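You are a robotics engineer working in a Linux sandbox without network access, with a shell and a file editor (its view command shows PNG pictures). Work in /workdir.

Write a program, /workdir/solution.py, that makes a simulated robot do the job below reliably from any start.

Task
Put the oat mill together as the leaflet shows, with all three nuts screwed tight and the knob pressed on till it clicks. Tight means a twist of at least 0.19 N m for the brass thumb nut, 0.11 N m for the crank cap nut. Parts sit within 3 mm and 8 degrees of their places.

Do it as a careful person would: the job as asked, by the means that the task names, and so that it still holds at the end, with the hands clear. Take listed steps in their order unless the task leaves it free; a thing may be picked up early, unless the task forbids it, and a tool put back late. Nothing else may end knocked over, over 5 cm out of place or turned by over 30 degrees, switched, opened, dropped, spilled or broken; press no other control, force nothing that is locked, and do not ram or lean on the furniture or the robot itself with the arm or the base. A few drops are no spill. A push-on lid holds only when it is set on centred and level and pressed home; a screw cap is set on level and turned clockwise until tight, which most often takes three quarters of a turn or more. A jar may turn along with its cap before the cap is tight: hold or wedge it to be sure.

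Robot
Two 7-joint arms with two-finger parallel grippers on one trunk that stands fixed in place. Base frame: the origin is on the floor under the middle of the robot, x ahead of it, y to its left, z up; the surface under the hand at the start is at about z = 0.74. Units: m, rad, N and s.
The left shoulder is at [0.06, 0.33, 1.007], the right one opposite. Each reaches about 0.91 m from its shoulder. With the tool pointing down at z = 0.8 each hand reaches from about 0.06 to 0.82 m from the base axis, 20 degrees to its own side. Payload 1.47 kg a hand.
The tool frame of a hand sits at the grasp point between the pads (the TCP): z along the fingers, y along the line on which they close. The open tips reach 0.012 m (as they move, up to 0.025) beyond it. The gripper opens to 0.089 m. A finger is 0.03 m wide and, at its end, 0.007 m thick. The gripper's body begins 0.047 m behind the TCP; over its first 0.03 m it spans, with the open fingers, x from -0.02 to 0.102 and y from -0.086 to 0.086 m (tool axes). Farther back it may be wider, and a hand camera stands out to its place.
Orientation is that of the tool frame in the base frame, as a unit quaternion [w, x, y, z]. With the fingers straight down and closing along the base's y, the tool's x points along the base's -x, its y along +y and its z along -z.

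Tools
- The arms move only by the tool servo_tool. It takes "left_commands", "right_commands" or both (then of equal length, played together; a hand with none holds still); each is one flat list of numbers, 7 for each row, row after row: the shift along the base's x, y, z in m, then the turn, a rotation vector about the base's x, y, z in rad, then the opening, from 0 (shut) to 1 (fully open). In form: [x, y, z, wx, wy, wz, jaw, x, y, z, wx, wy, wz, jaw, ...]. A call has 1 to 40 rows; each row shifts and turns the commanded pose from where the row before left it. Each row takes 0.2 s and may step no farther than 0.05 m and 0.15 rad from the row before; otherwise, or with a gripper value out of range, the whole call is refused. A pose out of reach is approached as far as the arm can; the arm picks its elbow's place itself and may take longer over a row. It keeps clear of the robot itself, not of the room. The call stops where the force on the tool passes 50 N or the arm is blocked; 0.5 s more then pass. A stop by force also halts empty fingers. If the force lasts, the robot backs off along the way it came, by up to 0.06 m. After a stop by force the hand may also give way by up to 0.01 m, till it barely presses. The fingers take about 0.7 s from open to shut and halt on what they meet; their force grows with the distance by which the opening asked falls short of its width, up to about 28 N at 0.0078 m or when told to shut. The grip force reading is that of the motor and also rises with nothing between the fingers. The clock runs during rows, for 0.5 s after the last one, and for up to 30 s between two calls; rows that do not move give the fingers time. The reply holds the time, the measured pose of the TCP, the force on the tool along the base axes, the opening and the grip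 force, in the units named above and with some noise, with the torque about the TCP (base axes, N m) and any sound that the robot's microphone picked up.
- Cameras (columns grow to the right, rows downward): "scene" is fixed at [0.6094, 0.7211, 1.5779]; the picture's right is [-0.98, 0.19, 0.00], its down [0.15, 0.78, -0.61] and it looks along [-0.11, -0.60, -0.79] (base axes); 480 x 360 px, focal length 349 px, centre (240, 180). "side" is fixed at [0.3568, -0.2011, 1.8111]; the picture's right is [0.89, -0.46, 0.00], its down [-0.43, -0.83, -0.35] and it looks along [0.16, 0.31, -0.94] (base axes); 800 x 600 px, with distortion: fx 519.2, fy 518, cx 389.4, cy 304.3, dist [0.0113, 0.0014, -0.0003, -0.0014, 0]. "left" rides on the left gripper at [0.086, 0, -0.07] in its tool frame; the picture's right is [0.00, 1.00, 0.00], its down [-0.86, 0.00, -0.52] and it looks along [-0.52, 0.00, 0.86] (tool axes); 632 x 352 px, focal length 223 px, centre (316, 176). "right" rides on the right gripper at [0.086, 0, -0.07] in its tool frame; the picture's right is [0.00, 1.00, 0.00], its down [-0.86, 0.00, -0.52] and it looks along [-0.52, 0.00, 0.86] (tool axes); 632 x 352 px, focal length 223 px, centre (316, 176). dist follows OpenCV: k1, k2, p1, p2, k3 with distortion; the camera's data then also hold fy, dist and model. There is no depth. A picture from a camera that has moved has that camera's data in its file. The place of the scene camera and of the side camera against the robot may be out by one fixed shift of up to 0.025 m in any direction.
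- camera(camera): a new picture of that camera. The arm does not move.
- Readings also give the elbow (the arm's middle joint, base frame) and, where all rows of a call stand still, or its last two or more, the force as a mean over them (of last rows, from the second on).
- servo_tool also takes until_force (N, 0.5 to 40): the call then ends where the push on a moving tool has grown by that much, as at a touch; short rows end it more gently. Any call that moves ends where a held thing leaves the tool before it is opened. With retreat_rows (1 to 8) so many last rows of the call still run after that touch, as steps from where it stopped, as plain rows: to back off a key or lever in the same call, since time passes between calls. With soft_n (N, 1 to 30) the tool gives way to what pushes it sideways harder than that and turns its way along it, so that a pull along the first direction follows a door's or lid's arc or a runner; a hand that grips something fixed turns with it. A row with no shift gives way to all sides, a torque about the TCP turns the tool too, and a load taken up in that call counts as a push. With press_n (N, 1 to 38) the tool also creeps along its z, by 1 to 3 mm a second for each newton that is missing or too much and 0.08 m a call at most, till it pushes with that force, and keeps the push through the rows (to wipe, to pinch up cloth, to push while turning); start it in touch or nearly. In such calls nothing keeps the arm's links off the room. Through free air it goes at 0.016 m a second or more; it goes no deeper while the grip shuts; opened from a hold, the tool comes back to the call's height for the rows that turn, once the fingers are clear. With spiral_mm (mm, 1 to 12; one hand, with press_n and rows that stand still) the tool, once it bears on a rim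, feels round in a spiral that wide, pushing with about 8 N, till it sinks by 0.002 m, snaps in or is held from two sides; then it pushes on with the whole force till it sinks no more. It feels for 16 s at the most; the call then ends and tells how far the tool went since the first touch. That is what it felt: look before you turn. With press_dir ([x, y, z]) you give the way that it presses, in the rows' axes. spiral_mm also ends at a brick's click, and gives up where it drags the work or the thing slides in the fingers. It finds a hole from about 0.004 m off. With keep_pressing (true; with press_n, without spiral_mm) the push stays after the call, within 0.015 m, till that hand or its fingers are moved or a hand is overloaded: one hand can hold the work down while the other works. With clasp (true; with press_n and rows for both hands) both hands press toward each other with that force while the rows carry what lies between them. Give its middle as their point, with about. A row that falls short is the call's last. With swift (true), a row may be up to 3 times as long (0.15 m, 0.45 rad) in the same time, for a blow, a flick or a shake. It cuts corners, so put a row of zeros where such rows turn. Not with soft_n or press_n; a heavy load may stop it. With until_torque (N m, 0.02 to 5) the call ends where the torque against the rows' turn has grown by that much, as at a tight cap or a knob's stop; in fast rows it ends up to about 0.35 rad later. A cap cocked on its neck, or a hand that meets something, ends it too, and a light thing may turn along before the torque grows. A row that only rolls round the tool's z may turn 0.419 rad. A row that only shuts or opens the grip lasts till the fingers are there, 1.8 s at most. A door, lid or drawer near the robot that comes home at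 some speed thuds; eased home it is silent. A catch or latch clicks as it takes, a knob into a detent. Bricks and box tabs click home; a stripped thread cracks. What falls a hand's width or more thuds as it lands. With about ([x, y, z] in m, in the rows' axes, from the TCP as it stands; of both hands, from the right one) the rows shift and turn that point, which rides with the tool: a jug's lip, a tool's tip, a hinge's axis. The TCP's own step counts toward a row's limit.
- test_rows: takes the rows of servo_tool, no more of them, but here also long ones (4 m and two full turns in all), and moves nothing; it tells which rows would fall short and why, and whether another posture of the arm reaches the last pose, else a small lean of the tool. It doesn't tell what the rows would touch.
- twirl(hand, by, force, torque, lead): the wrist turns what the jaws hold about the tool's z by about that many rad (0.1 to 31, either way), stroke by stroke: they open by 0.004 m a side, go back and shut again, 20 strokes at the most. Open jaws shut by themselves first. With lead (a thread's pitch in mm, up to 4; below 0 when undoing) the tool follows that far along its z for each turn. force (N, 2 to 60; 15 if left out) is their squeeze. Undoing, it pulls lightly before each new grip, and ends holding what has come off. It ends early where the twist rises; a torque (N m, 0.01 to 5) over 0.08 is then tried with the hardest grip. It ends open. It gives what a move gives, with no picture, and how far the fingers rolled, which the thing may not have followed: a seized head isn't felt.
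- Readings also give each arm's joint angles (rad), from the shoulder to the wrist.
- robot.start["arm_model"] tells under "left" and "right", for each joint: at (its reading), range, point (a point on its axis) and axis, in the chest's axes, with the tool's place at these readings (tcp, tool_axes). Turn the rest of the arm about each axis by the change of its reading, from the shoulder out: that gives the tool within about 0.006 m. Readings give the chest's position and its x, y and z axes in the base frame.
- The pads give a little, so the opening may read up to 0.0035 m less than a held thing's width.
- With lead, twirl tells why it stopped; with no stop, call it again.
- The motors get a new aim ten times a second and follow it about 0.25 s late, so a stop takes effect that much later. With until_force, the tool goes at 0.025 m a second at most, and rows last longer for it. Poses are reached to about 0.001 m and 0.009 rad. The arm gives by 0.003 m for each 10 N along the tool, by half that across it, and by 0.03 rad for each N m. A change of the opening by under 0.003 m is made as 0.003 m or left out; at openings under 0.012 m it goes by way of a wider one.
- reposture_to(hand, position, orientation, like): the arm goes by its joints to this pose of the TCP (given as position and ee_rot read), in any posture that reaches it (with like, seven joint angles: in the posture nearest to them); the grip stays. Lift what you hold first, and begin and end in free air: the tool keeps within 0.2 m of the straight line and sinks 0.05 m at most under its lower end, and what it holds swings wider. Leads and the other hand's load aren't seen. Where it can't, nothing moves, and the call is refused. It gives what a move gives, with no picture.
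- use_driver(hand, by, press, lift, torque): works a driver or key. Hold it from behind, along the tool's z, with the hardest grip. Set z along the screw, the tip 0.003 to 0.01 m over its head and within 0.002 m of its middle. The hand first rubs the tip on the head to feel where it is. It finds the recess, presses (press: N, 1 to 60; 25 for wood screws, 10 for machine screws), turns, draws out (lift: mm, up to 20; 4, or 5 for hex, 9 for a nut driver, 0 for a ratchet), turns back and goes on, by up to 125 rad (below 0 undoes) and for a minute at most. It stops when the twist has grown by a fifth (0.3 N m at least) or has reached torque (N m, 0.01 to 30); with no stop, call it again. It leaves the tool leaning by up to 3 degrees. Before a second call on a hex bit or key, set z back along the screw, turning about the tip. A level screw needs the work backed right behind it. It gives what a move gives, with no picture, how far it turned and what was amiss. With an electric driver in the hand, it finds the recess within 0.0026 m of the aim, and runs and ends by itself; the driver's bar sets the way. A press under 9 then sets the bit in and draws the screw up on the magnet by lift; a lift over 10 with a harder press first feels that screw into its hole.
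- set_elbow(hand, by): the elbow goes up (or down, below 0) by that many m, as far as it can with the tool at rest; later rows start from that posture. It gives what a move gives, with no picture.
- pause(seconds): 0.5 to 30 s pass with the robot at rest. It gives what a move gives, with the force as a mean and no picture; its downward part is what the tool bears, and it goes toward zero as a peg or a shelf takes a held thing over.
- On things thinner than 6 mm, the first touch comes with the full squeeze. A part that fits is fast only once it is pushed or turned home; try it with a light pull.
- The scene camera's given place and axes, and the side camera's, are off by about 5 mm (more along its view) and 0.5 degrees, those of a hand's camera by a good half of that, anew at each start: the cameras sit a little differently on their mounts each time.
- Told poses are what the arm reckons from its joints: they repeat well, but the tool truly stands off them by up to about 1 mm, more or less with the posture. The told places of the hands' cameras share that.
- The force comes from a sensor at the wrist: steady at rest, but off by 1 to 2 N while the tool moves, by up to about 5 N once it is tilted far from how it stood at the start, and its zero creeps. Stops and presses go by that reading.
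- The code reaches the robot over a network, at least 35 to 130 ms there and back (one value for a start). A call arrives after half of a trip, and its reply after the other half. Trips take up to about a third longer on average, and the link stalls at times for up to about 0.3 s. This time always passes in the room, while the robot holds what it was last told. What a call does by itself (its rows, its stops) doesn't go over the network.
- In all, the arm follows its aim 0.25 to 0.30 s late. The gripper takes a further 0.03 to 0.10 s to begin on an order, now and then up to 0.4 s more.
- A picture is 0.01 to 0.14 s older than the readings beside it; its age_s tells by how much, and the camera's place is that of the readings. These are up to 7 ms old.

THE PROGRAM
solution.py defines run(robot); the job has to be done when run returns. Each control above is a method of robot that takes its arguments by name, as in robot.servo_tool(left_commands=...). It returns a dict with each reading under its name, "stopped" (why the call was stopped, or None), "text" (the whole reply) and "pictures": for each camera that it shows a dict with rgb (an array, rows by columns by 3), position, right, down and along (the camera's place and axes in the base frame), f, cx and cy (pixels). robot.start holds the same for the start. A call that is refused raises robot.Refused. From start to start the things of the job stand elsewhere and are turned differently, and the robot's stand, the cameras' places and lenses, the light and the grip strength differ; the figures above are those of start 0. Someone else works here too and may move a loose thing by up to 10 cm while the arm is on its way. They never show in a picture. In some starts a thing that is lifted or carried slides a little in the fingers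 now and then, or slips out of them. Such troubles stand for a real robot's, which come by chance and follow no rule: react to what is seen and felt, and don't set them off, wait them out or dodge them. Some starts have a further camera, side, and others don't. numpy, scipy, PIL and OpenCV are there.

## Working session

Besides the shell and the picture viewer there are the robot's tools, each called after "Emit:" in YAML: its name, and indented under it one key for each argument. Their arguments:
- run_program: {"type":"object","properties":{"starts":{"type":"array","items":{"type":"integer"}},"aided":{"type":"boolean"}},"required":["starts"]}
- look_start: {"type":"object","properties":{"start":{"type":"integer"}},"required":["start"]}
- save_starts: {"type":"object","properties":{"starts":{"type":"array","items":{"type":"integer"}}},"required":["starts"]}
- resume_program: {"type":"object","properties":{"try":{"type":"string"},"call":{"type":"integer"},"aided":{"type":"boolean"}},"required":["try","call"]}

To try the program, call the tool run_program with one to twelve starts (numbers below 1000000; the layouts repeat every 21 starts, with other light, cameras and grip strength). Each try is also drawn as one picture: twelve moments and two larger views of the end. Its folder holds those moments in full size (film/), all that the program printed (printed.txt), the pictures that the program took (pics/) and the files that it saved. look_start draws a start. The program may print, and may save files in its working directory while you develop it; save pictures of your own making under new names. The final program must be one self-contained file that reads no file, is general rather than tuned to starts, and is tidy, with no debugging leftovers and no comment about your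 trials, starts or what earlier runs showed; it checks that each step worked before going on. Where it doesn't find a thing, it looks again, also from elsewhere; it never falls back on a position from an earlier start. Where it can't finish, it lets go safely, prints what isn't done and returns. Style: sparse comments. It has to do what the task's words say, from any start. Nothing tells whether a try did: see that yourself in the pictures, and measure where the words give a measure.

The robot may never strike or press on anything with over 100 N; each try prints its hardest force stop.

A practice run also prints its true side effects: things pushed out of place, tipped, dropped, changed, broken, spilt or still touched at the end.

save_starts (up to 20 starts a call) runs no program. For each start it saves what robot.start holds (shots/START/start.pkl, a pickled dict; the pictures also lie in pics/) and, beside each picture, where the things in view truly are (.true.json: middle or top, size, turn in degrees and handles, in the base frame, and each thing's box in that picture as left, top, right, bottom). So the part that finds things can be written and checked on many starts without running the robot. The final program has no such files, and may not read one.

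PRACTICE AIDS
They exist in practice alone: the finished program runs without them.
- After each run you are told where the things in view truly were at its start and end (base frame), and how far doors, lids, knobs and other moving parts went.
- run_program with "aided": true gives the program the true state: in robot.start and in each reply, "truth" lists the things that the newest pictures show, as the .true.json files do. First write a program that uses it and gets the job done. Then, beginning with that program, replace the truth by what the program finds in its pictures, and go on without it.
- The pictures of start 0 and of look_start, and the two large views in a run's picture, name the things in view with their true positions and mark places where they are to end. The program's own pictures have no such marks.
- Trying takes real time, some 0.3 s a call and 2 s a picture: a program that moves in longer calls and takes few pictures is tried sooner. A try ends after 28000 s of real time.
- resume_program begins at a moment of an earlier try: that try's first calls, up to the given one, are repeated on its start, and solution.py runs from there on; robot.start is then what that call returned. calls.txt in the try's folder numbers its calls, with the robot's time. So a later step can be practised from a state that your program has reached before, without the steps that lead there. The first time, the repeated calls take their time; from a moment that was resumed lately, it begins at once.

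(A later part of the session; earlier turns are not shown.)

View /workdir/v/a.png

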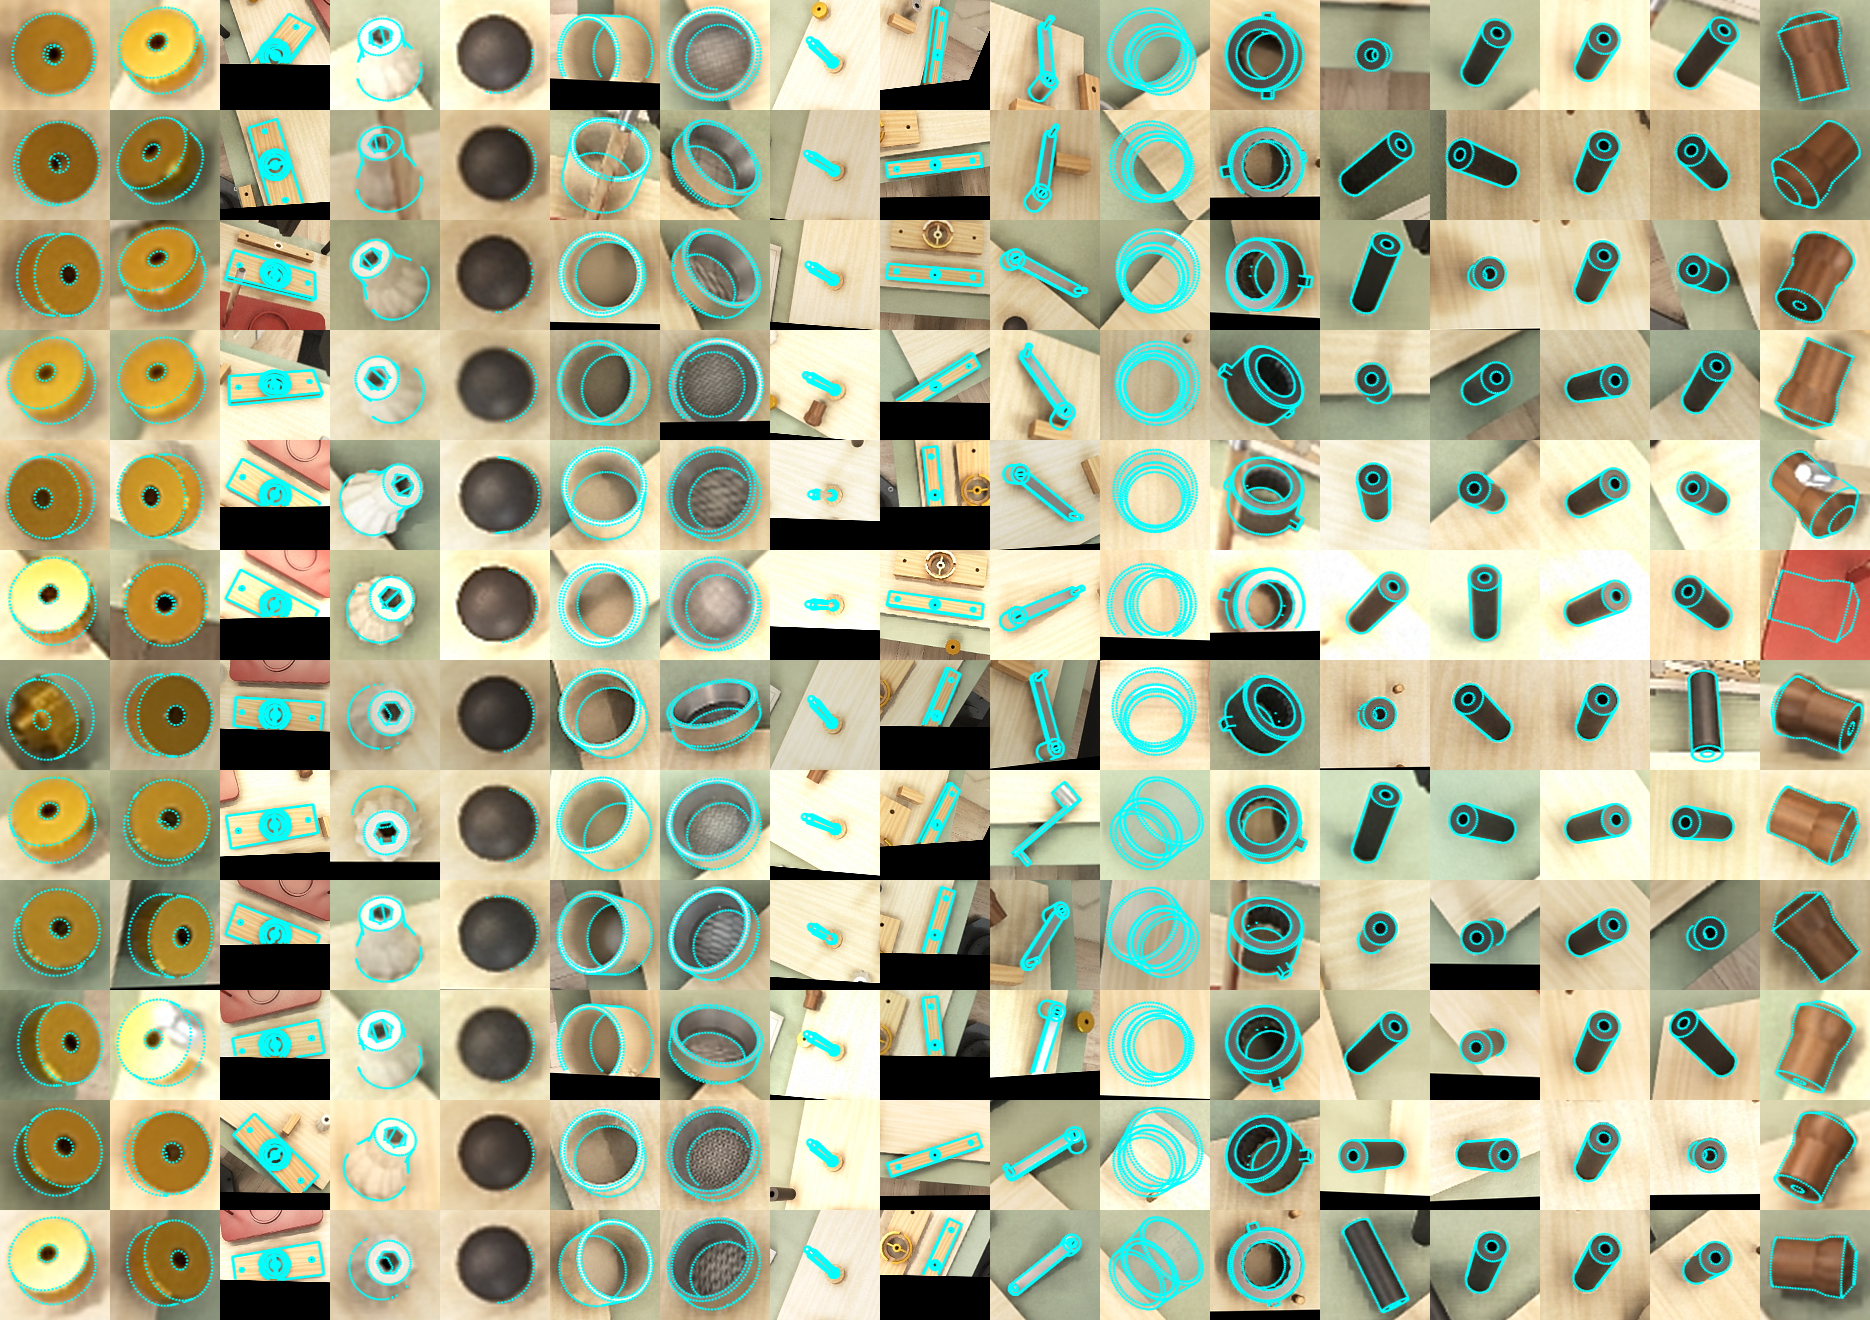

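```bash
cd /workdir && ls && wc -l src/*.py dev/*.py && cat mk.sh && cat src/10_geometry.py src/15_hand.py src/20_shapes.py
```

```text
__pycache__
dev
mk.sh
pics
runs
shots
solution.py
src
start0
v
  101 src/10_geometry.py
   60 src/15_hand.py
  209 src/20_shapes.py
  179 src/30_view.py
   66 src/35_calibrate.py
   51 src/40_kin.py
  108 src/41_arm.py
  132 src/50_bench.py
  108 src/60_find.py
   89 src/70_plan.py
  199 src/80_job.py
   29 dev/ba.py
   35 dev/ba2.py
   47 dev/common.py
   12 dev/draw.py
   32 dev/e1.py
   11 dev/e2.py
   41 dev/e3.py
    7 dev/ed.py
   33 dev/explib.py
   17 dev/f1.py
    5 dev/fits.py
   46 dev/hook.py
   34 dev/lib.py
    9 dev/prep.py
   17 dev/q.py
    7 dev/q2.py
   35 dev/t1.py
   30 dev/t2.py
   37 dev/t3.py
   26 dev/t4.py
   13 dev/t5.py
    5 dev/vs.py
   10 dev/world21.py
 1840 total
#!/bin/sh
# usage: mk.sh [dev files]  -> solution.py
cd /workdir; cat src/*.py > solution.py; for f in "$@"; do echo >> solution.py; cat dev/$f.py >> solution.py; done; python -m py_compile solution.py
"""Assembles the oat mill: finds the parts with the hand cameras and fits them in the leaflet's order."""
import collections
import copy
import functools
import itertools

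import cv2
import numpy as np
from scipy import ndimage
from scipy.optimize import least_squares
from scipy.spatial.transform import Rotation

MM = 1e-3
DEG = np.pi / 180
EX, EY, EZ = np.eye(3)
DOWN = np.diag([-1.0, 1.0, -1.0])
inv = np.linalg.inv


class Trouble(Exception):
    """A step did not work out; it may be tried again."""


# Geometry

def rot(vector):
    return Rotation.from_rotvec(np.array(vector, float)).as_matrix()


def rotvec(R):
    return Rotation.from_matrix(np.array(R[..., :3, :3])).as_rotvec()


def frame(p=(0, 0, 0), R=np.eye(3)):
    p, R = np.asarray(p, float), np.asarray(R)
    T = np.zeros(np.broadcast_shapes(p.shape[:-1], R.shape[:-2]) + (4, 4))
    T[..., :3, :3], T[..., :3, 3], T[..., 3, 3] = R[..., :3, :3], p, 1
    return T


def spin(angle):
    return frame(R=rot(np.multiply.outer(angle, EZ)))


def apply(T, points):
    return np.asarray(points) @ T[:3, :3].T + T[:3, 3]


def apply_all(Ts, points):
    return points @ Ts[:, :3, :3].transpose(0, 2, 1) + Ts[:, None, :3, 3]


def shifted(T, by):
    return frame(T[..., :3, 3] + by, T)


def turned(T, vector, about):
    R = rot(vector)
    return frame(about - R @ about, R) @ T


def norm(v):
    return np.linalg.norm(v, axis=-1)


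def unit(v):
    return v / np.maximum(norm(v), 1e-12)[..., None]


def dot(a, b):
    return (a * b).sum(-1)


def wrap(angle, period=2 * np.pi):
    return (angle + period / 2) % period - period / 2


def heading(angle):
    return np.stack([np.cos(angle), np.sin(angle), np.zeros_like(angle)], -1)


def bearing(v):
    return np.arctan2(v[..., 1], v[..., 0])


def swing(a, b):
    """Rotation vector of the shortest turn from direction a to direction b."""
    axis = np.cross(a, b)
    return unit(axis) * np.arctan2(norm(axis), dot(a, b))[..., None]


def lean(T):
    return np.arccos(np.clip(T[..., 2, 2], -1, 1))


def line(A, B, step):
    """Poses along the straight way from A to B, without A."""
    shift, turn = (B - A)[:3, 3], rotvec(B @ inv(A))
    count = int(np.ceil(max(norm(shift) / step, norm(turn) / min(0.12, 15 * step), 1)))
    share = np.arange(1, count + 1)[:, None] / count
    return frame(A[:3, 3] + share * shift, rot(share * turn) @ A[:3, :3])


# The hand, in its tool frame

FULL_OPENING = 0.0887
FINGERTIPS = (0, 1, 4, 5)


def fingertip(width):
    """How far the tips reach beyond the tool's origin; they swing on links as they shut."""
    return np.sqrt(0.055 ** 2 - (0.0355 - (FULL_OPENING - width) / 2) ** 2) - 0.030


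def finger_outline(width):
    """Points and tangents along the edges that the fingertips show to the hand's camera."""
    sides = np.array([[[-10, 0, -2.1], [9, 0, -2.1]], [[-14.3, 0, -33], [-14.3, 0, -8]],
                      [[15, 3.5, -2.2], [15, 5.5, -2.2]], [[15, 7.45, -5], [15, 7.45, -16]]])
    sides = sides * MM + [0, width / 2, fingertip(width)]
    first, last = np.r_[sides, sides * [1, -1, 1]].transpose(1, 0, 2)
    return np.concatenate(np.linspace(first, last, 12, axis=1)), np.repeat(unit(last - first), 12, 0)


def hand_boxes(width):
    h, t = width / 2 / MM, fingertip(width) / MM
    finger = np.array([[[-15.5, h, t - 10], [15.5, h + 7, t]],
                       [[-15.5, h, t - 40], [15.5, h + 12, t - 10]],
                       [[-14, h, t - 70], [14, h + 26, t - 40]],
                       [[-8, h, -90], [8, min(h + 53, 87), t - 52]]])
    body = [[[-22, -54, -60], [22, 54, -47]], [[-26, -54, -77], [26, 54, -60]], [[-32, -54, -100], [32, 54, -77]],
            [[-40, -54, -190], [40, 54, -100]], [[-60, -17, -130], [80, 17, -80]], [[70, -17, -104], [114, 17, -65]],
            [[-55, -55, -290], [55, 55, -190]]]
    return np.concatenate([finger, np.sort(finger * [1, -1, 1], axis=1), body]) * MM


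def swept_boxes(shut, opened):
    a, b = hand_boxes(shut), hand_boxes(opened)
    return np.stack([np.minimum(a, b)[:, 0], np.maximum(a, b)[:, 1]], 1)


def box_corners(boxes):
    return np.array([corner for box in boxes for corner in itertools.product(*box.T)])


def box_gaps(Ts, boxes, points, enough):
    """For each pose of the boxes, their least distance from the points; that of the fingertips counts double."""
    gaps = np.full(len(Ts), float(enough))
    low, high = boxes[:, 0].min(0) - enough, boxes[:, 1].max(0) + enough
    for first in range(0, len(Ts), 72):
        batch = Ts[first:first + 72]
        corners = apply_all(batch, box_corners(boxes))
        near = points[((points > corners.min((0, 1)) - enough) & (points < corners.max((0, 1)) + enough)).all(1)]
        back = np.float32(inv(batch))
        local = back[:, :3, :3] @ np.float32(near.T) + back[:, :3, 3:]
        owner, index = np.nonzero(((local > np.float32(low)[:, None]) & (local < np.float32(high)[:, None])).all(1))
        local = np.ascontiguousarray(local[owner, :, index].T)
        for k, (a, b) in enumerate(np.float32(boxes[..., None])):
            distance = (abs(local - (a + b) / 2) - (b - a) / 2).max(0) * (2 if k in FINGERTIPS else 1)
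            close = distance < enough
            np.minimum.at(gaps, first + owner[close], np.float64(distance[close]))
    return gaps


# Shapes; their measures are given in millimetres

class Outline:
    """A closed polygon, listed counter-clockwise."""

    def __init__(self, corners):
        self.corners = np.array(corners, float)
        self.sides = np.roll(self.corners, -1, 0) - self.corners
        self.sharp = dot(unit(self.sides), unit(np.roll(self.sides, 1, 0))) < np.cos(32 * DEG)
        self.origin = self.corners.min(0) - 1
        cells = np.int32(np.round((self.corners - self.origin) * 10))
        self.raster = cv2.fillPoly(np.zeros(cells.max(0) + 10, np.uint8), [cells[:, ::-1].copy()], 1) > 0

    def holds(self, a, b):
        return self.raster[tuple(np.clip(np.int32((v - o) * 10 + 0.5), 0, n - 1)
                                 for v, o, n in zip((a, b), self.origin, self.raster.shape))]

    def walk(self, step):
        lengths = norm(self.sides)
        at = spread(0, lengths.sum(), step)
        side = np.searchsorted(np.cumsum(lengths), at)
        share = 1 - (np.cumsum(lengths)[side] - at) / lengths[side]
        return self.corners[side] + share[:, None] * self.sides[side], unit(self.sides[side])


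def spread(low, high, step):
    count = max(1, round((high - low) / step))
    return low + (np.arange(count) + 0.5) * (high - low) / count


class Lathe:
    """A solid of revolution about a vertical axis through (x, 0)."""

    def __init__(self, profile, x=0.0, cut=False):
        self.profile, self.x, self.cut = Outline(profile), x, cut
        self.high = self.profile.corners[:, 1].max()

    def holds(self, x, y, z):
        return self.profile.holds(np.hypot(x - self.x, y), z)

    def creases(self, step):
        for r, z in self.profile.corners[self.profile.sharp & (self.profile.corners[:, 0] > 0)]:
            angle = spread(0, 2 * np.pi, min(step / r, 0.6))
            yield np.c_[r * heading(angle) + [self.x, 0, z], heading(angle + np.pi / 2)]

    def flanks(self, step):
        at, along = self.profile.walk(step)
        outward = (along[:, 1] > 0.2) & (not self.cut)
        return np.c_[np.full(len(at), self.x) * MM, at * MM, along][outward]


class Prism:
    def __init__(self, outline, low, high, cut=False):
        self.outline, self.low, self.high, self.cut = Outline(outline), low, high, cut

    def holds(self, x, y, z):
        return self.outline.holds(x, y) & (z >= self.low - 0.01) & (z <= self.high + 0.01)

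    def creases(self, step):
        at, along = self.outline.walk(step)
        for z in (self.low, self.high):
            yield np.c_[at, np.full(len(at), z), along, np.zeros(len(at))]
        for x, y in self.outline.corners[self.outline.sharp]:
            yield np.array([[x, y, z, 0, 0, 1] for z in spread(self.low, self.high, step)])

    def flanks(self, step):
        return np.zeros((0, 5))


def tube(inner, outer, low, high, **options):
    return Lathe([(inner, low), (outer, low), (outer, high), (inner, high)], **options)


def block(x0, x1, half, low, high, **options):
    return Prism([(x0, -half), (x1, -half), (x1, half), (x0, half)], low, high, **options)


def rounded(x0, x1, half, radius, low, high):
    y = half - radius
    centres = [(x1 - radius, y), (x0 + radius, y), (x0 + radius, -y), (x1 - radius, -y)]
    arcs = [centre + radius * heading((k + np.linspace(0, 1, 7)) * np.pi / 2)[:, :2] for k, centre in enumerate(centres)]
    return Prism(np.concatenate(arcs), low, high)


def hexagon(across_flats, low, high, **options):
    return Prism(across_flats / 3 ** 0.5 * heading(np.arange(30, 360, 60) * DEG)[:, :2], low, high, **options)


class Shape:
    """A part: its edges to match against pictures and its bulk for hiding and clearance."""

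    def __init__(self, name, pieces, colour, grip=None, period=0, step=1.2):
        self.name, self.pieces, self.colour, self.grip = name, pieces, colour, grip
        self.period, self.step = period * DEG, step * MM
        creases = np.concatenate([edge for piece in pieces for edge in piece.creases(step)])
        around = np.array([self.holds(*(creases[:, :3] + d).T) for d in itertools.product((-0.3, 0.3), repeat=3)])
        creases = creases[around.any(0) & ~around.all(0)]
        self.creases, self.tangents = creases[:, :3] * MM, creases[:, 3:]
        self.flanks = np.concatenate([piece.flanks(step) for piece in pieces])
        self.box = np.array([self.creases.min(0), self.creases.max(0)])
        self.box[1, 2] = max(piece.high for piece in pieces) * MM
        self.centre, self.height = self.box.mean(0), self.box[1, 2]
        self.long = self.box[1, 0] > 2 * self.box[1, 1]
        self.radius = norm(self.creases - self.centre).max()
        self.cell = self.step / 3
        self.origin = self.box[0] - 2 * self.cell
        axes = [np.arange(low, high + 3 * self.cell, self.cell) for low, high in zip(self.origin, self.box[1])]
        solid = self.holds(*[axis / MM for axis in np.ix_(*axes)])
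        self.core = ndimage.minimum_filter(solid, 2, origin=-1)
        skin = np.argwhere(solid & ~ndimage.binary_erosion(solid)) * self.cell + self.origin
        self.skin = np.r_[thin_out(self.creases, 2 * MM), thin_out(skin, max(4, step) * MM)]
        ways = unit(np.random.default_rng(0).normal(size=(300, 3)))
        self.hull = thin_out(self.skin[(ways @ self.skin.T).argmax(1)], self.radius / 8)
        self.bulk = thin_out(np.argwhere(ndimage.binary_erosion(solid)) * self.cell + self.origin, self.radius / 4)

    def holds(self, x, y, z):
        inside = False
        for piece in self.pieces:
            inside = inside & ~piece.holds(x, y, z) if piece.cut else inside | piece.holds(x, y, z)
        return inside

    def hides(self, points, eye):
        rays = unit(eye - points)
        near, far = ray_spans(points, rays, self.box[None])
        near, far = np.maximum(near[:, 0], 1.5 * self.cell), far[:, 0]
        hidden = (far > near) & (self.colour != "glass")
        if hidden.any():
            depth = near[hidden, None] + np.arange(0, (far - near).max(), 2 * self.cell)
            cells = np.int32((points[hidden, None] + depth[..., None] * rays[hidden, None] - self.origin) / self.cell)
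            index = np.ravel_multi_index(cells.transpose(2, 0, 1), self.core.shape, mode="clip")
            hidden[hidden] = self.core.ravel()[index].any(1)
        return hidden

    def edges(self, eye):
        """Points and tangents of the creases and outlines that are seen from eye."""
        x, r, z, dr, dz = self.flanks.T
        cosine = (r + dr / dz * (eye[2] - z)) / np.hypot(eye[0] - x, eye[1])
        x, r, z, dr, dz, cosine = np.tile(np.c_[self.flanks, cosine][abs(cosine) < 1], (2, 1)).T
        out = heading(np.arctan2(eye[1], eye[0] - x) + np.arccos(cosine) * np.repeat([1, -1], len(x) // 2))
        points = np.r_[self.creases, r[:, None] * out + np.c_[x, 0 * x, z]]
        tangents = np.r_[self.tangents, dr[:, None] * out + dz[:, None] * EZ]
        seen = ~self.hides(points + np.r_[0 * self.creases, out * self.cell], eye)
        return points[seen], tangents[seen]


def thin_out(points, cell):
    points = points[np.random.default_rng(0).permutation(len(points))]
    keys = np.floor(points / cell) @ [1, 1e4, 1e8]
    return points[np.unique(keys, return_index=True)[1]]


def ray_spans(starts, rays, boxes):
    """Where each ray enters and leaves each box."""
    scale = 1 / np.where(rays == 0, 1e-12, rays)[:, None]
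    a, b = (boxes[:, 0] - starts[:, None]) * scale, (boxes[:, 1] - starts[:, None]) * scale
    return np.minimum(a, b).max(2), np.maximum(a, b).min(2)


class Grip:
    """Where the pads may bear on a part: all round it, or on flats that face the given bearings."""

    def __init__(self, width, low, high, flats=(), offsets=(0,)):
        self.width, self.low, self.high, self.flat, self.offsets = width * MM, low, high, bool(flats), offsets
        self.yaws = (np.array(flats or range(0, 360, 10)) - 90) * DEG


ROD_X, PIN_X = 66, 75
SIDES = (90, 270)
ROD_HOLES = [tube(0, 3.6, 0, 12, x=x, cut=True) for x in (-ROD_X, ROD_X)]
RODS = [Lathe([(0, 19), (3, 19), (2.8, 168), (0, 168)], x=x) for x in (-ROD_X, ROD_X)]

BOARD = Shape("board", [block(-360, 360, 160, -9, 0)], "wood", period=180, step=6)
PEG = Shape("peg", [tube(0, 2.5, 0, 16)], "wood")
HOLDER = Shape("axle holder", [tube(3.3, 14, 0, 12)], "wood")
REST = Shape("crank rest", [block(-7, 7, 20, 0, 20)], "wood", period=180, step=2)
FIXTURES = [(HOLDER, 165, 95), (REST, 242, -95)] + [(PEG, -150 - 55 * k, 95) for k in range(4)]
CARD = Shape("leaflet", [Prism([(0, 0), (154, 0), (154, 267)], -214, 214)], "paper", period=360, step=12)

BASE = Shape("base", [rounded(-95, 95, 50, 12, 0, 19), tube(28.5, 32, 19, 22), *RODS], "red", period=180, step=3)
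CUP = Shape("flour cup", [Lathe([(0, 0), (27, 0), (27, 37), (24.5, 37), (24.5, 2), (0, 2)])],
            "metal", Grip(54, 8, 37), step=2)
SIEVE = Shape("flour sieve", [Lathe([(0, 0), (23.5, 0), (23.5, 5), (27, 5), (27, 18), (24.4, 18), (20, 6), (20, 1), (0, 1)])],
              "metal", Grip(54, 5, 18), step=2)
POST = Shape("spacer post", [tube(3.6, 9, 0, 56)], "dark", Grip(18, 10, 56))
DECK = Shape("burr deck", [tube(23, 27, 12, 20), block(-28, 28, 4.2, 12, 20, cut=True), block(-82, 82, 28, 0, 12),
                           tube(0, 17.5, 0, 12, cut=True), block(-1.5, 1.5, 18, 8, 12), tube(0, 7, 0, 12),
                           tube(0, 3.3, 0, 12, cut=True), *ROD_HOLES],
             "wood", Grip(56, 0, 12, SIDES, (0, -14, 14, -28, 28)), 180, 2)
AXLE = Shape("axle", [tube(0, 3, 0, 12), tube(0, 7, 12, 15), hexagon(8, 15, 101.5), tube(0, 2.6, 101.5, 113)],
             "metal", Grip(8, 60, 101, range(0, 360, 60)), 60, 1.5)
CONE = Shape("cone burr", [Lathe([(0, 0), (14, 0), (14, 3), (9.3, 16), (8.8, 17), (8.8, 28), (0, 28)]),
                           hexagon(8.6, 0, 28, cut=True)], "pale", Grip(17.6, 17, 28), 60, 1)
RING = Shape("ring burr", [block(-27, 27, 3, 0, 6), Lathe([(0, 0), (22, 0), (22, 21), (21, 22), (0, 22)]),
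                           tube(0, 14.7, 0, 22, cut=True)], "dark", Grip(44, 6, 21), 180)
HOPPER = Shape("hopper", [tube(22.6, 26.4, 0, 15.6), Lathe([(22.6, 16.2), (26.4, 16.2), (28.5, 42), (25.8, 42)])],
               "glass", Grip(57, 28, 42), step=2)
BRIDGE = Shape("bridge", [block(-82, 82, 12, 0, 12), tube(0, 8.5, 0, 12), tube(0, 5.2, 0, 12, cut=True), *ROD_HOLES],
               "wood", Grip(24, 0, 12, SIDES, (0, -14, 14, -28, 28, -42, 42)), 180, 2)
NUT = Shape("thumb nut", [Lathe([(3, 0), (7.5, 0), (7.5, 6), (12.7, 6), (12.9, 11), (12.6, 16), (3, 16)])],
            "brass", Grip(26, 6, 15.5))
CRANK = Shape("crank", [tube(0, 9, 0, 24), rounded(3, 81, 6, 5.9, 20, 24), tube(0, 2.5, 24, 40, x=PIN_X),
                        hexagon(8.6, 0, 24, cut=True)], "metal", Grip(18, 0, 24, SIDES), 360)
CAP = Shape("cap nut", [Lathe([(3, 0), (12, 0), (12, 12), (10.8, 14.2), (8.5, 16.2), (4.5, 17.6), (0, 18), (0, 12), (3, 12)])],
            "dark", Grip(24, 0, 12))
KNOB = Shape("knob", [Lathe([(2.7, 0), (10.5, 0), (10.5, 17.5), (12.3, 22.5), (13, 29.5), (7, 34), (0, 34), (0, 16), (2.7, 16)])],
             "brown", Grip(26, 22, 32))
REVERSIBLE = (POST, BRIDGE)
```

```bash
cd /workdir && cat src/30_view.py src/35_calibrate.py
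```

```text
# Pictures

class Camera:
    """A hand camera: where it is said to sit on the tool, and how it truly sits against that."""

    def __init__(self):
        self.mounts = []
        self.error = np.eye(4)
        self.board_shade = np.float32([0.05, 5.4, -0.17])

    @property
    def mount(self):
        T = np.mean(self.mounts[:40], axis=0)
        return frame(T[:3, 3], rot(rotvec(T)))


def told_pose(picture):
    R = np.c_[picture["right"], picture["down"], picture["along"]]
    return frame(picture["position"], rot(rotvec(R)))


def pixels(picture, pose, points):
    lens = np.array([[picture["f"], 0, picture["cx"] - 0.5], [0, picture["f"], picture["cy"] - 0.5], [0, 0, 1]]) @ pose[:3, :3].T
    local = lens @ np.reshape(points, (-1, 3)).T - lens @ pose[:3, 3:]
    return np.where(local[2] > 1e-3, local[:2] / np.maximum(local[2], 1e-3), -1e3).T.reshape(np.shape(points)[:-1] + (2,))


def sample(image, at, method=cv2.INTER_LINEAR):
    if at.ndim == 2:
        return sample(image, at[None], method)[0] if len(at) else np.zeros((0,) + image.shape[2:])
    return cv2.remap(image, np.ascontiguousarray(at, np.float32), None, method)


class View:
    def __init__(self, picture, camera, width, load=()):
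        self.picture, self.camera, self.width, self.load = picture, camera, width, load
        self.rgb = np.ascontiguousarray(picture["rgb"], np.uint8)
        self.told = told_pose(picture)
        self.tool = self.told @ inv(camera.mount)
        self.hand = hand_boxes(width)[:9] + np.array([[-1, 0, -1], [1, 0, 1]]) * MM

    @property
    def pose(self):
        return self.told @ self.camera.error

    @property
    def eye(self):
        return self.pose[:3, 3]

    def smooth(self):
        return cv2.GaussianBlur(np.float32(self.rgb), (0, 0), 0.7)

    def grain(self):
        """Edge direction at each pixel as a doubled angle, near unit length where the edge is clear."""
        gx, gy = (cv2.Scharr(self.smooth, -1, *d, scale=1 / 32) for d in ((1, 0), (0, 1)))
        xx, yy, xy = dot(gx, gx), dot(gy, gy), dot(gx, gy)
        energy = 0.5 * (xx + yy) + 0.5 * cv2.dilate(xx + yy, np.ones((3, 3))) + 20
        return np.dstack([xx - yy, 2 * xy]) / energy[..., None]

    def soft_grain(self):
        return cv2.GaussianBlur(self.grain, (0, 0), 1.2)

    def free(self):
        """Mask of the pixels that the fingers leave free."""
        height, width = self.rgb.shape[:2]
        shown = self.shows(self.eye + self.rays(np.mgrid[2:width:4, 2:height:4].T.reshape(-1, 2)))
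        return cv2.resize(np.uint8(shown).reshape(len(range(2, height, 4)), -1), (width, height))

    def from_tool(self):
        view = copy.copy(self)
        view.told, view.tool, view.load = self.camera.mount, np.eye(4), ()
        return view

    def pixels(self, points):
        return pixels(self.picture, self.pose, points)

    def rays(self, at):
        centre = self.picture["cx"] - 0.5, self.picture["cy"] - 0.5
        return unit(np.c_[at - centre, np.full(len(at), self.picture["f"])]) @ self.pose[:3, :3].T

    def shows(self, points):
        at = self.pixels(points)
        inside = ((at > 3) & (at < np.array(self.rgb.shape[1::-1]) - 4)).all(1)
        to_tool = inv(self.tool)
        local = apply(to_tool, points)
        near, far = ray_spans(local, unit(apply(to_tool, self.eye) - local), self.hand)
        return inside & ~(far > np.maximum(near, 0)).any(1)

    def edges(self, shape, T, others=()):
        """The shape's edges in this picture: points, pixels, normals, and pixel shift per point shift."""
        pose = self.pose
        points, tangents = shape.edges(apply(inv(T), pose[:3, 3]))
        points, tangents = apply(T, points), tangents @ T[:3, :3].T
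        seen = self.shows(points)
        for other in (*others, *self.load):
            back = inv(other.pose)
            seen &= ~other.shape.hides(apply(back, points), apply(back, pose[:3, 3]))
        across = np.cross(unit(points - pose[:3, 3]), tangents)
        seen &= norm(across) > 0.25
        points, across = points[seen], across[seen]
        normals = across @ pose[:3, :2]
        depth = (points - pose[:3, 3]) @ pose[:3, 2]
        return points, self.pixels(points), unit(normals), across * (self.picture["f"] / depth / norm(normals))[:, None]

    def offsets(self, at, normals, reach):
        """How far along each normal the likeliest edge in the picture lies, and how clear it is."""
        steps = np.arange(-np.ceil(reach) - 1.5, np.ceil(reach) + 1.6, 0.5)
        line = at[:, None] + steps[:, None] * normals[:, None]
        colours = sample(self.smooth, line, cv2.INTER_CUBIC)
        slope = norm(colours[:, 2:] - colours[:, :-2])
        before, here, after = slope[:, :-2], slope[:, 1:-1], slope[:, 2:]
        clear = dot(sample(self.grain, line[:, 2:-2]), doubled(normals)[:, None]).clip(0) * (here >= before) * (here > after)
        best = np.argmax(clear * here ** 0.3 * np.exp(-(steps[2:-2] / reach) ** 2), axis=1)
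        pick = np.arange(len(at)), best
        fine = 0.25 * (after - before)[pick] / np.maximum((2 * here - before - after)[pick], 1e-6)
        return steps[2:-2][best] + fine.clip(-0.25, 0.25), clear[pick] ** 2


def doubled(normals):
    x, y = normals.T
    return np.c_[x * x - y * y, 2 * x * y]


class Thing:
    def __init__(self, shape, pose):
        self.shape, self.pose = shape, pose

    @property
    def centre(self):
        return apply(self.pose, self.shape.centre)

    @property
    def skin(self):
        return apply(self.pose, self.shape.skin)


def agreement(shape, T, views, others=()):
    """Share of the shape's edges that the pictures bear out."""
    found = []
    for view in views:
        _, at, normals, _ = view.edges(shape, T, others)
        found.append(dot(sample(view.grain, at), doubled(normals)))
    found = np.concatenate(found)
    return found.sum() / (len(found) + 10)


def leeway(shift, turn, axes=np.eye(3)):
    """Stiffness of a pose that is known within shift (mm) and turn (degrees) along the given axes."""
    R = np.kron(np.eye(2), axes[:3, :3])
    return R @ np.diag(np.r_[np.ones(3) * shift * MM, np.ones(3) * turn * DEG] ** -2) @ R.T


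def refine(shape, T, views, stiffness=leeway(10, 20), reaches=(4, 3, 2, 1.5, 1, 1), others=(), anchor=None, pivot=None):
    """Slides the pose until the shape's edges lie on those of the pictures."""
    anchor = T if anchor is None else anchor
    pivot = shape.centre if pivot is None else pivot
    for reach in reaches:
        centre = apply(T, pivot)
        rows = [np.zeros((0, 8))]
        for view in views:
            points, at, normals, gain = view.edges(shape, T, others)
            if len(points):
                rows.append(np.column_stack([gain, np.cross(points - centre, gain), *view.offsets(at, normals, reach)]))
        rows = np.concatenate(rows)
        J, offsets, clear = rows[:, :6], rows[:, 6], rows[:, 7]
        strayed = np.r_[centre - apply(anchor, pivot), rotvec(T @ inv(anchor))]
        step, scale = np.zeros(6), reach
        for _ in range(4):
            weighted = J.T * (clear / reach / (1 + ((offsets - J @ step) / scale) ** 2) ** 2)
            step = np.linalg.solve(weighted @ J + stiffness, weighted @ offsets - stiffness @ strayed)
            scale = max(0.7 * scale, 0.6)
        T = shifted(turned(T, step[3:], centre), step[:3])
    return T


def features(view):
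    """Directions in the camera's frame and unit descriptors of the picture's marked spots."""
    sift = cv2.SIFT_create(1500, contrastThreshold=0.015, enable_precise_upscale=True)
    keys, descriptors = sift.detectAndCompute(cv2.cvtColor(view.rgb, cv2.COLOR_RGB2GRAY), cv2.erode(view.free, np.ones((13, 13))))
    if not keys:
        return np.zeros((0, 3)), np.zeros((0, 128), np.float32)
    return view.rays(np.array([key.pt for key in keys])) @ view.pose[:3, :3], unit(np.sqrt(descriptors))


def matches(views, found, slack):
    """Pairs of features that look alike and whose rays miss each other by less than slack pixels."""
    pairs, rays = [], []
    for i, j in itertools.combinations([k for k, entry in enumerate(found) if len(entry[0]) > 2], 2):
        a, b = views[i].pose, views[j].pose
        if norm((b - a)[:3, 3]) < 0.02:
            continue
        u, v = found[i][0] @ a[:3, :3].T, found[j][0] @ b[:3, :3].T
        miss = np.float32(unit(np.cross((b - a)[:3, 3], u))) @ np.float32(v.T)
        alike = np.where(abs(miss) < slack / views[i].picture["f"], found[i][1] @ found[j][1].T, 0)
        rows, best = np.arange(len(u)), alike.argmax(1)
        first, mutual = alike[rows, best], alike.argmax(0)[best] == rows
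        alike[rows, best] = 0
        good = mutual & (first > 0.88) & (1 - first < 0.6 * (1 - alike.max(1)))
        pairs += [(i, j)] * good.sum()
        rays.append(np.stack([found[i][0][good], found[j][0][best[good]]], 1))
    return np.array(pairs), np.concatenate(rays)


def calibrate(views):
    """Finds how the camera truly sits, from the open fingers and from shared features; returns those as points."""
    camera, told = views[0].camera, np.array([view.told for view in views])
    found = [features(view) for view in views]
    blend = View(dict(views[0].picture, rgb=np.mean([view.rgb for view in views], 0)), camera, FULL_OPENING).from_tool()
    outline, tangents = finger_outline(FULL_OPENING)

    def error(x):
        return frame(x[:3] * MM, rot(x[3:] * DEG))

    def sights(x):
        T = (told @ error(x))[pairs]
        return T[:, 0, :3, 3], T[:, 1, :3, 3], *np.einsum("nkij,nkj->kni", T[..., :3, :3], rays)

    def misses(x):
        a, b, u, v = sights(x)
        first, second = np.cross(b - a, u), np.cross(b - a, v)
        return views[0].picture["f"] * dot(first, v) / np.hypot(norm(first), norm(second))

    def residuals(x):
        return np.r_[misses(x), np.tile(dot(pixels(blend.picture, blend.told @ error(x), outline) - seen, normals), weight)]

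    x = np.zeros(6)
    for slack, scale, weight in ((12, 1.5, 0), (6, 3, 40), (3, 0.5, 40), (2, 0.25, 40)):
        pairs, rays = matches(views, found, slack)
        if len(pairs) < 100:
            raise Trouble("the pictures have too little in common")
        at = blend.pixels(outline)
        normals = unit(blend.pixels(outline + MM * tangents) - at) @ [[0, 1], [-1, 0]]
        seen = at + normals * blend.offsets(at, normals, slack)[0][:, None]
        x = least_squares(residuals, x, loss="cauchy", f_scale=scale, x_scale=[1, 1, 1, 0.1, 0.1, 0.1]).x
        camera.error = error(x)
    a, b, u, v = sights(x)
    normal = np.cross(u, v)
    depth = dot(np.cross(b - a, v), normal) / np.maximum(dot(normal, normal), 1e-9)
    return (a + depth[:, None] * u)[(abs(misses(x)) < 0.4) & (norm(normal) > 0.2) & (depth > 0.05)]
```

```bash
cd /workdir && cat src/40_kin.py src/41_arm.py
```

```text
# Arms

class Kinematics:
    """Closed-form postures of one arm with its elbow up, worked out from the robot's own arm model."""

    def __init__(self, model, chest):
        T, points, axes = np.eye(4), [], []
        for point, axis, angle in zip(model["point"], model["axis"], model["at"]):
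            points.append(apply(T, point))
            axes.append(T[:3, :3] @ axis)
            T = T @ turned(np.eye(4), -angle * unit(np.array(axis)), np.array(point))
        self.signs = np.sign(np.sum(axes, axis=1))
        self.limits = np.array(model["range"])
        self.shoulder = points[0] + chest
        self.upper, self.fore = points[3] - points[0], points[4] - points[3]
        self.hand = apply(T, model["tcp"]) - points[4]
        self.mount = np.round(T[:3, :3] @ np.array(model["tool_axes"]).T)

    def solve(self, T, swivel=0.0):
        """Joint angles for the tool poses T, and the reach that is left over."""
        R, z = T[:, :3, :3], T[:, :3, 2]
        heel = T[:, :3, 3] - self.hand[2] * z - self.shoulder
        a, b = norm(self.upper), norm(self.fore)
        straight = np.arccos(self.upper @ self.fore / (a * b))
        along = unit(heel * [1, 1, 0]) - 0.5 * EZ
        for _ in range(5):
            wrist = heel + self.hand[0] * unit(along - dot(along, z)[:, None] * z)
            span, out = norm(wrist), unit(wrist)
            elbow = straight + np.arccos(np.clip((span ** 2 - a * a - b * b) / (2 * a * b), -1, 1))
            bend = rot(elbow[:, None] * EY)
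            local = unit(self.upper + bend @ self.fore)
            side = unit(np.cross(EZ, out))
            side = side * np.cos(swivel) + np.cross(out, side) * np.sin(swivel)
            shoulder = (np.stack([out, side, np.cross(out, side)], 2)
                        @ np.stack([local, EY + 0 * local, np.cross(local, EY)], 1))
            along = (shoulder @ bend)[:, :, 2]
        first = self.euler(shoulder)
        flip = abs(first[:, 2]) > np.pi / 2
        first[flip] = wrap(first[flip] * [1, -1, 1] + [np.pi, 0, np.pi])
        last = self.euler((shoulder @ bend).transpose(0, 2, 1) @ R @ self.mount.T)
        return np.c_[first, elbow, last] * self.signs, a + b - span

    def tool(self, joints):
        R = list(itertools.accumulate((rot(q[:, None] * axis) for q, axis in zip((joints * self.signs).T, [EZ, EY] * 4)), np.matmul))
        return frame(self.shoulder + R[2] @ self.upper + R[3] @ self.fore + R[5] @ self.hand, R[6] @ self.mount)

    @staticmethod
    def euler(R):
        return np.c_[bearing(R[:, :, 2]), lean(R), np.arctan2(R[:, 2, 1], -R[:, 2, 0])]


SWIVEL = -0.25


def upright_tool(p, yaw):
    """Tool pointing down, with its camera standing out toward the bearing yaw."""
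    return frame(p, spin(yaw + np.pi)[..., :3, :3] @ DOWN)


class Arm:
    def __init__(self, robot, side):
        self.robot, self.side = robot, side
        self.sign = 1 if side == "left" else -1
        self.kinematics = Kinematics(robot.start["arm_model"][side], np.array(robot.start["chest position"]))
        self.shoulder = self.kinematics.shoulder
        self.parking = upright_tool(self.shoulder + [0.3, 0.04, 0.08], 0)
        self.camera = Camera()
        self.jaw = FULL_OPENING
        self.held = None
        self.read(robot.start)
        self.aim = self.pose

    def read(self, reply):
        def value(name):
            return reply[f"{self.side}_{name}"]

        self.reply = reply
        self.pose = frame(value("position"), Rotation.from_quat(np.roll(value("ee_rot"), -1)).as_matrix())
        self.joints = np.array(value("joint angles"))
        self.force = np.array(reply.get(f"{self.side}_mean force", value("contact_force")))
        self.torque = np.array(value("torque"))
        self.width = value("width")
        return reply

    @property
    def load(self):
        return Thing(self.held.shape, self.pose @ self.held.pose)

    def boxes(self):
        boxes = hand_boxes(self.width)
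        return np.r_[boxes, [[self.held.skin.min(0), self.held.skin.max(0)]]] if self.held else boxes

    def posture(self, T):
        return self.kinematics.solve(T[None], SWIVEL)[0][0]

    def strain(self, Ts):
        """How awkward each tool pose is for the arm; infinite where it is out of reach."""
        q, spare = self.kinematics.solve(Ts, SWIVEL)
        low, high = self.kinematics.limits.T
        room = np.min(np.c_[q - low, high - q, q[:, 5], 2.25 - abs(q[:, 4])], axis=1)
        cost = (1 - spare / 0.02).clip(0) + (1 - room / 0.6).clip(0) + (np.pi - lean(Ts)) ** 2
        return np.where((spare > 2 * MM) & (room > 0.2), cost, np.inf)

    def reaches(self, Ts):
        return np.isfinite(self.strain(Ts))

    def drawn_in(self, T):
        """T, or the nearest pose within reach on the way from it to the shoulder."""
        inward = unit((self.shoulder - T[:3, 3]) * [1, 1, 0])
        Ts = shifted(T, np.arange(0, 0.2, 0.01)[:, None] * inward)
        return Ts[np.argmax(self.reaches(Ts))]

    def sweep(self, A, B):
        """The tool's poses while the joints go evenly from A to B."""
        a, b = self.posture(A), self.posture(B)
        return self.kinematics.tool(np.linspace(a, b, 3 + int(norm((A - B)[:3, 3]) / 0.02 + abs(a - b).max() / 0.12)))

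    def follow(self, poses, **options):
        """Moves through the poses and returns why the arm stopped short, if it did."""
        poses = np.concatenate([self.aim[None], poses])
        steps = np.c_[np.diff(poses[:, :3, 3], axis=0), rotvec(poses[1:] @ inv(poses[:-1]))]
        rows = np.c_[steps, np.full(len(steps), self.jaw / FULL_OPENING)]
        for first in range(0, len(rows), 40):
            commands = {f"{self.side}_commands": rows[first:first + 40].ravel().tolist()}
            stopped = self.read(self.robot.servo_tool(**commands, **options))["stopped"]
            if stopped:
                break
        if stopped and "row's line" in stopped:
            way = unit((poses[-1] - poses[0])[:3, 3])
            self.aim = shifted(self.aim, way * dot(way, (self.pose - self.aim)[:3, 3]))
        elif "press_n" in options and "spiral_mm" not in options and not stopped:
            self.aim = shifted(poses[-1], (self.pose - poses[-1])[2, 3] * EZ)
        else:
            self.aim = self.pose if stopped or "spiral_mm" in options else poses[-1]
        return stopped

    def move(self, T, step=0.025, rest=1, **options):
        return self.follow([*line(self.aim, T, step), *[T] * rest], **options)

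    def rest(self, rows=3, **options):
        return self.follow([self.aim] * rows, **options)

    def open(self, width):
        self.jaw = min(width, FULL_OPENING)
        self.rest()

    def reposture(self, T):
        quaternion = np.roll(Rotation.from_matrix(T[:3, :3]).as_quat(), 1)
        stopped = self.read(self.robot.reposture_to(hand=self.side, position=T[:3, 3].tolist(), orientation=quaternion.tolist(),
                                                    like=self.posture(T).tolist()))["stopped"]
        self.aim = self.pose if stopped else T
        return stopped

    def look(self):
        picture = self.robot.camera(camera=self.side)["pictures"][self.side]
        self.camera.mounts.append(inv(self.pose) @ told_pose(picture))
        return View(picture, self.camera, self.width, [self.load] if self.held else ())
```

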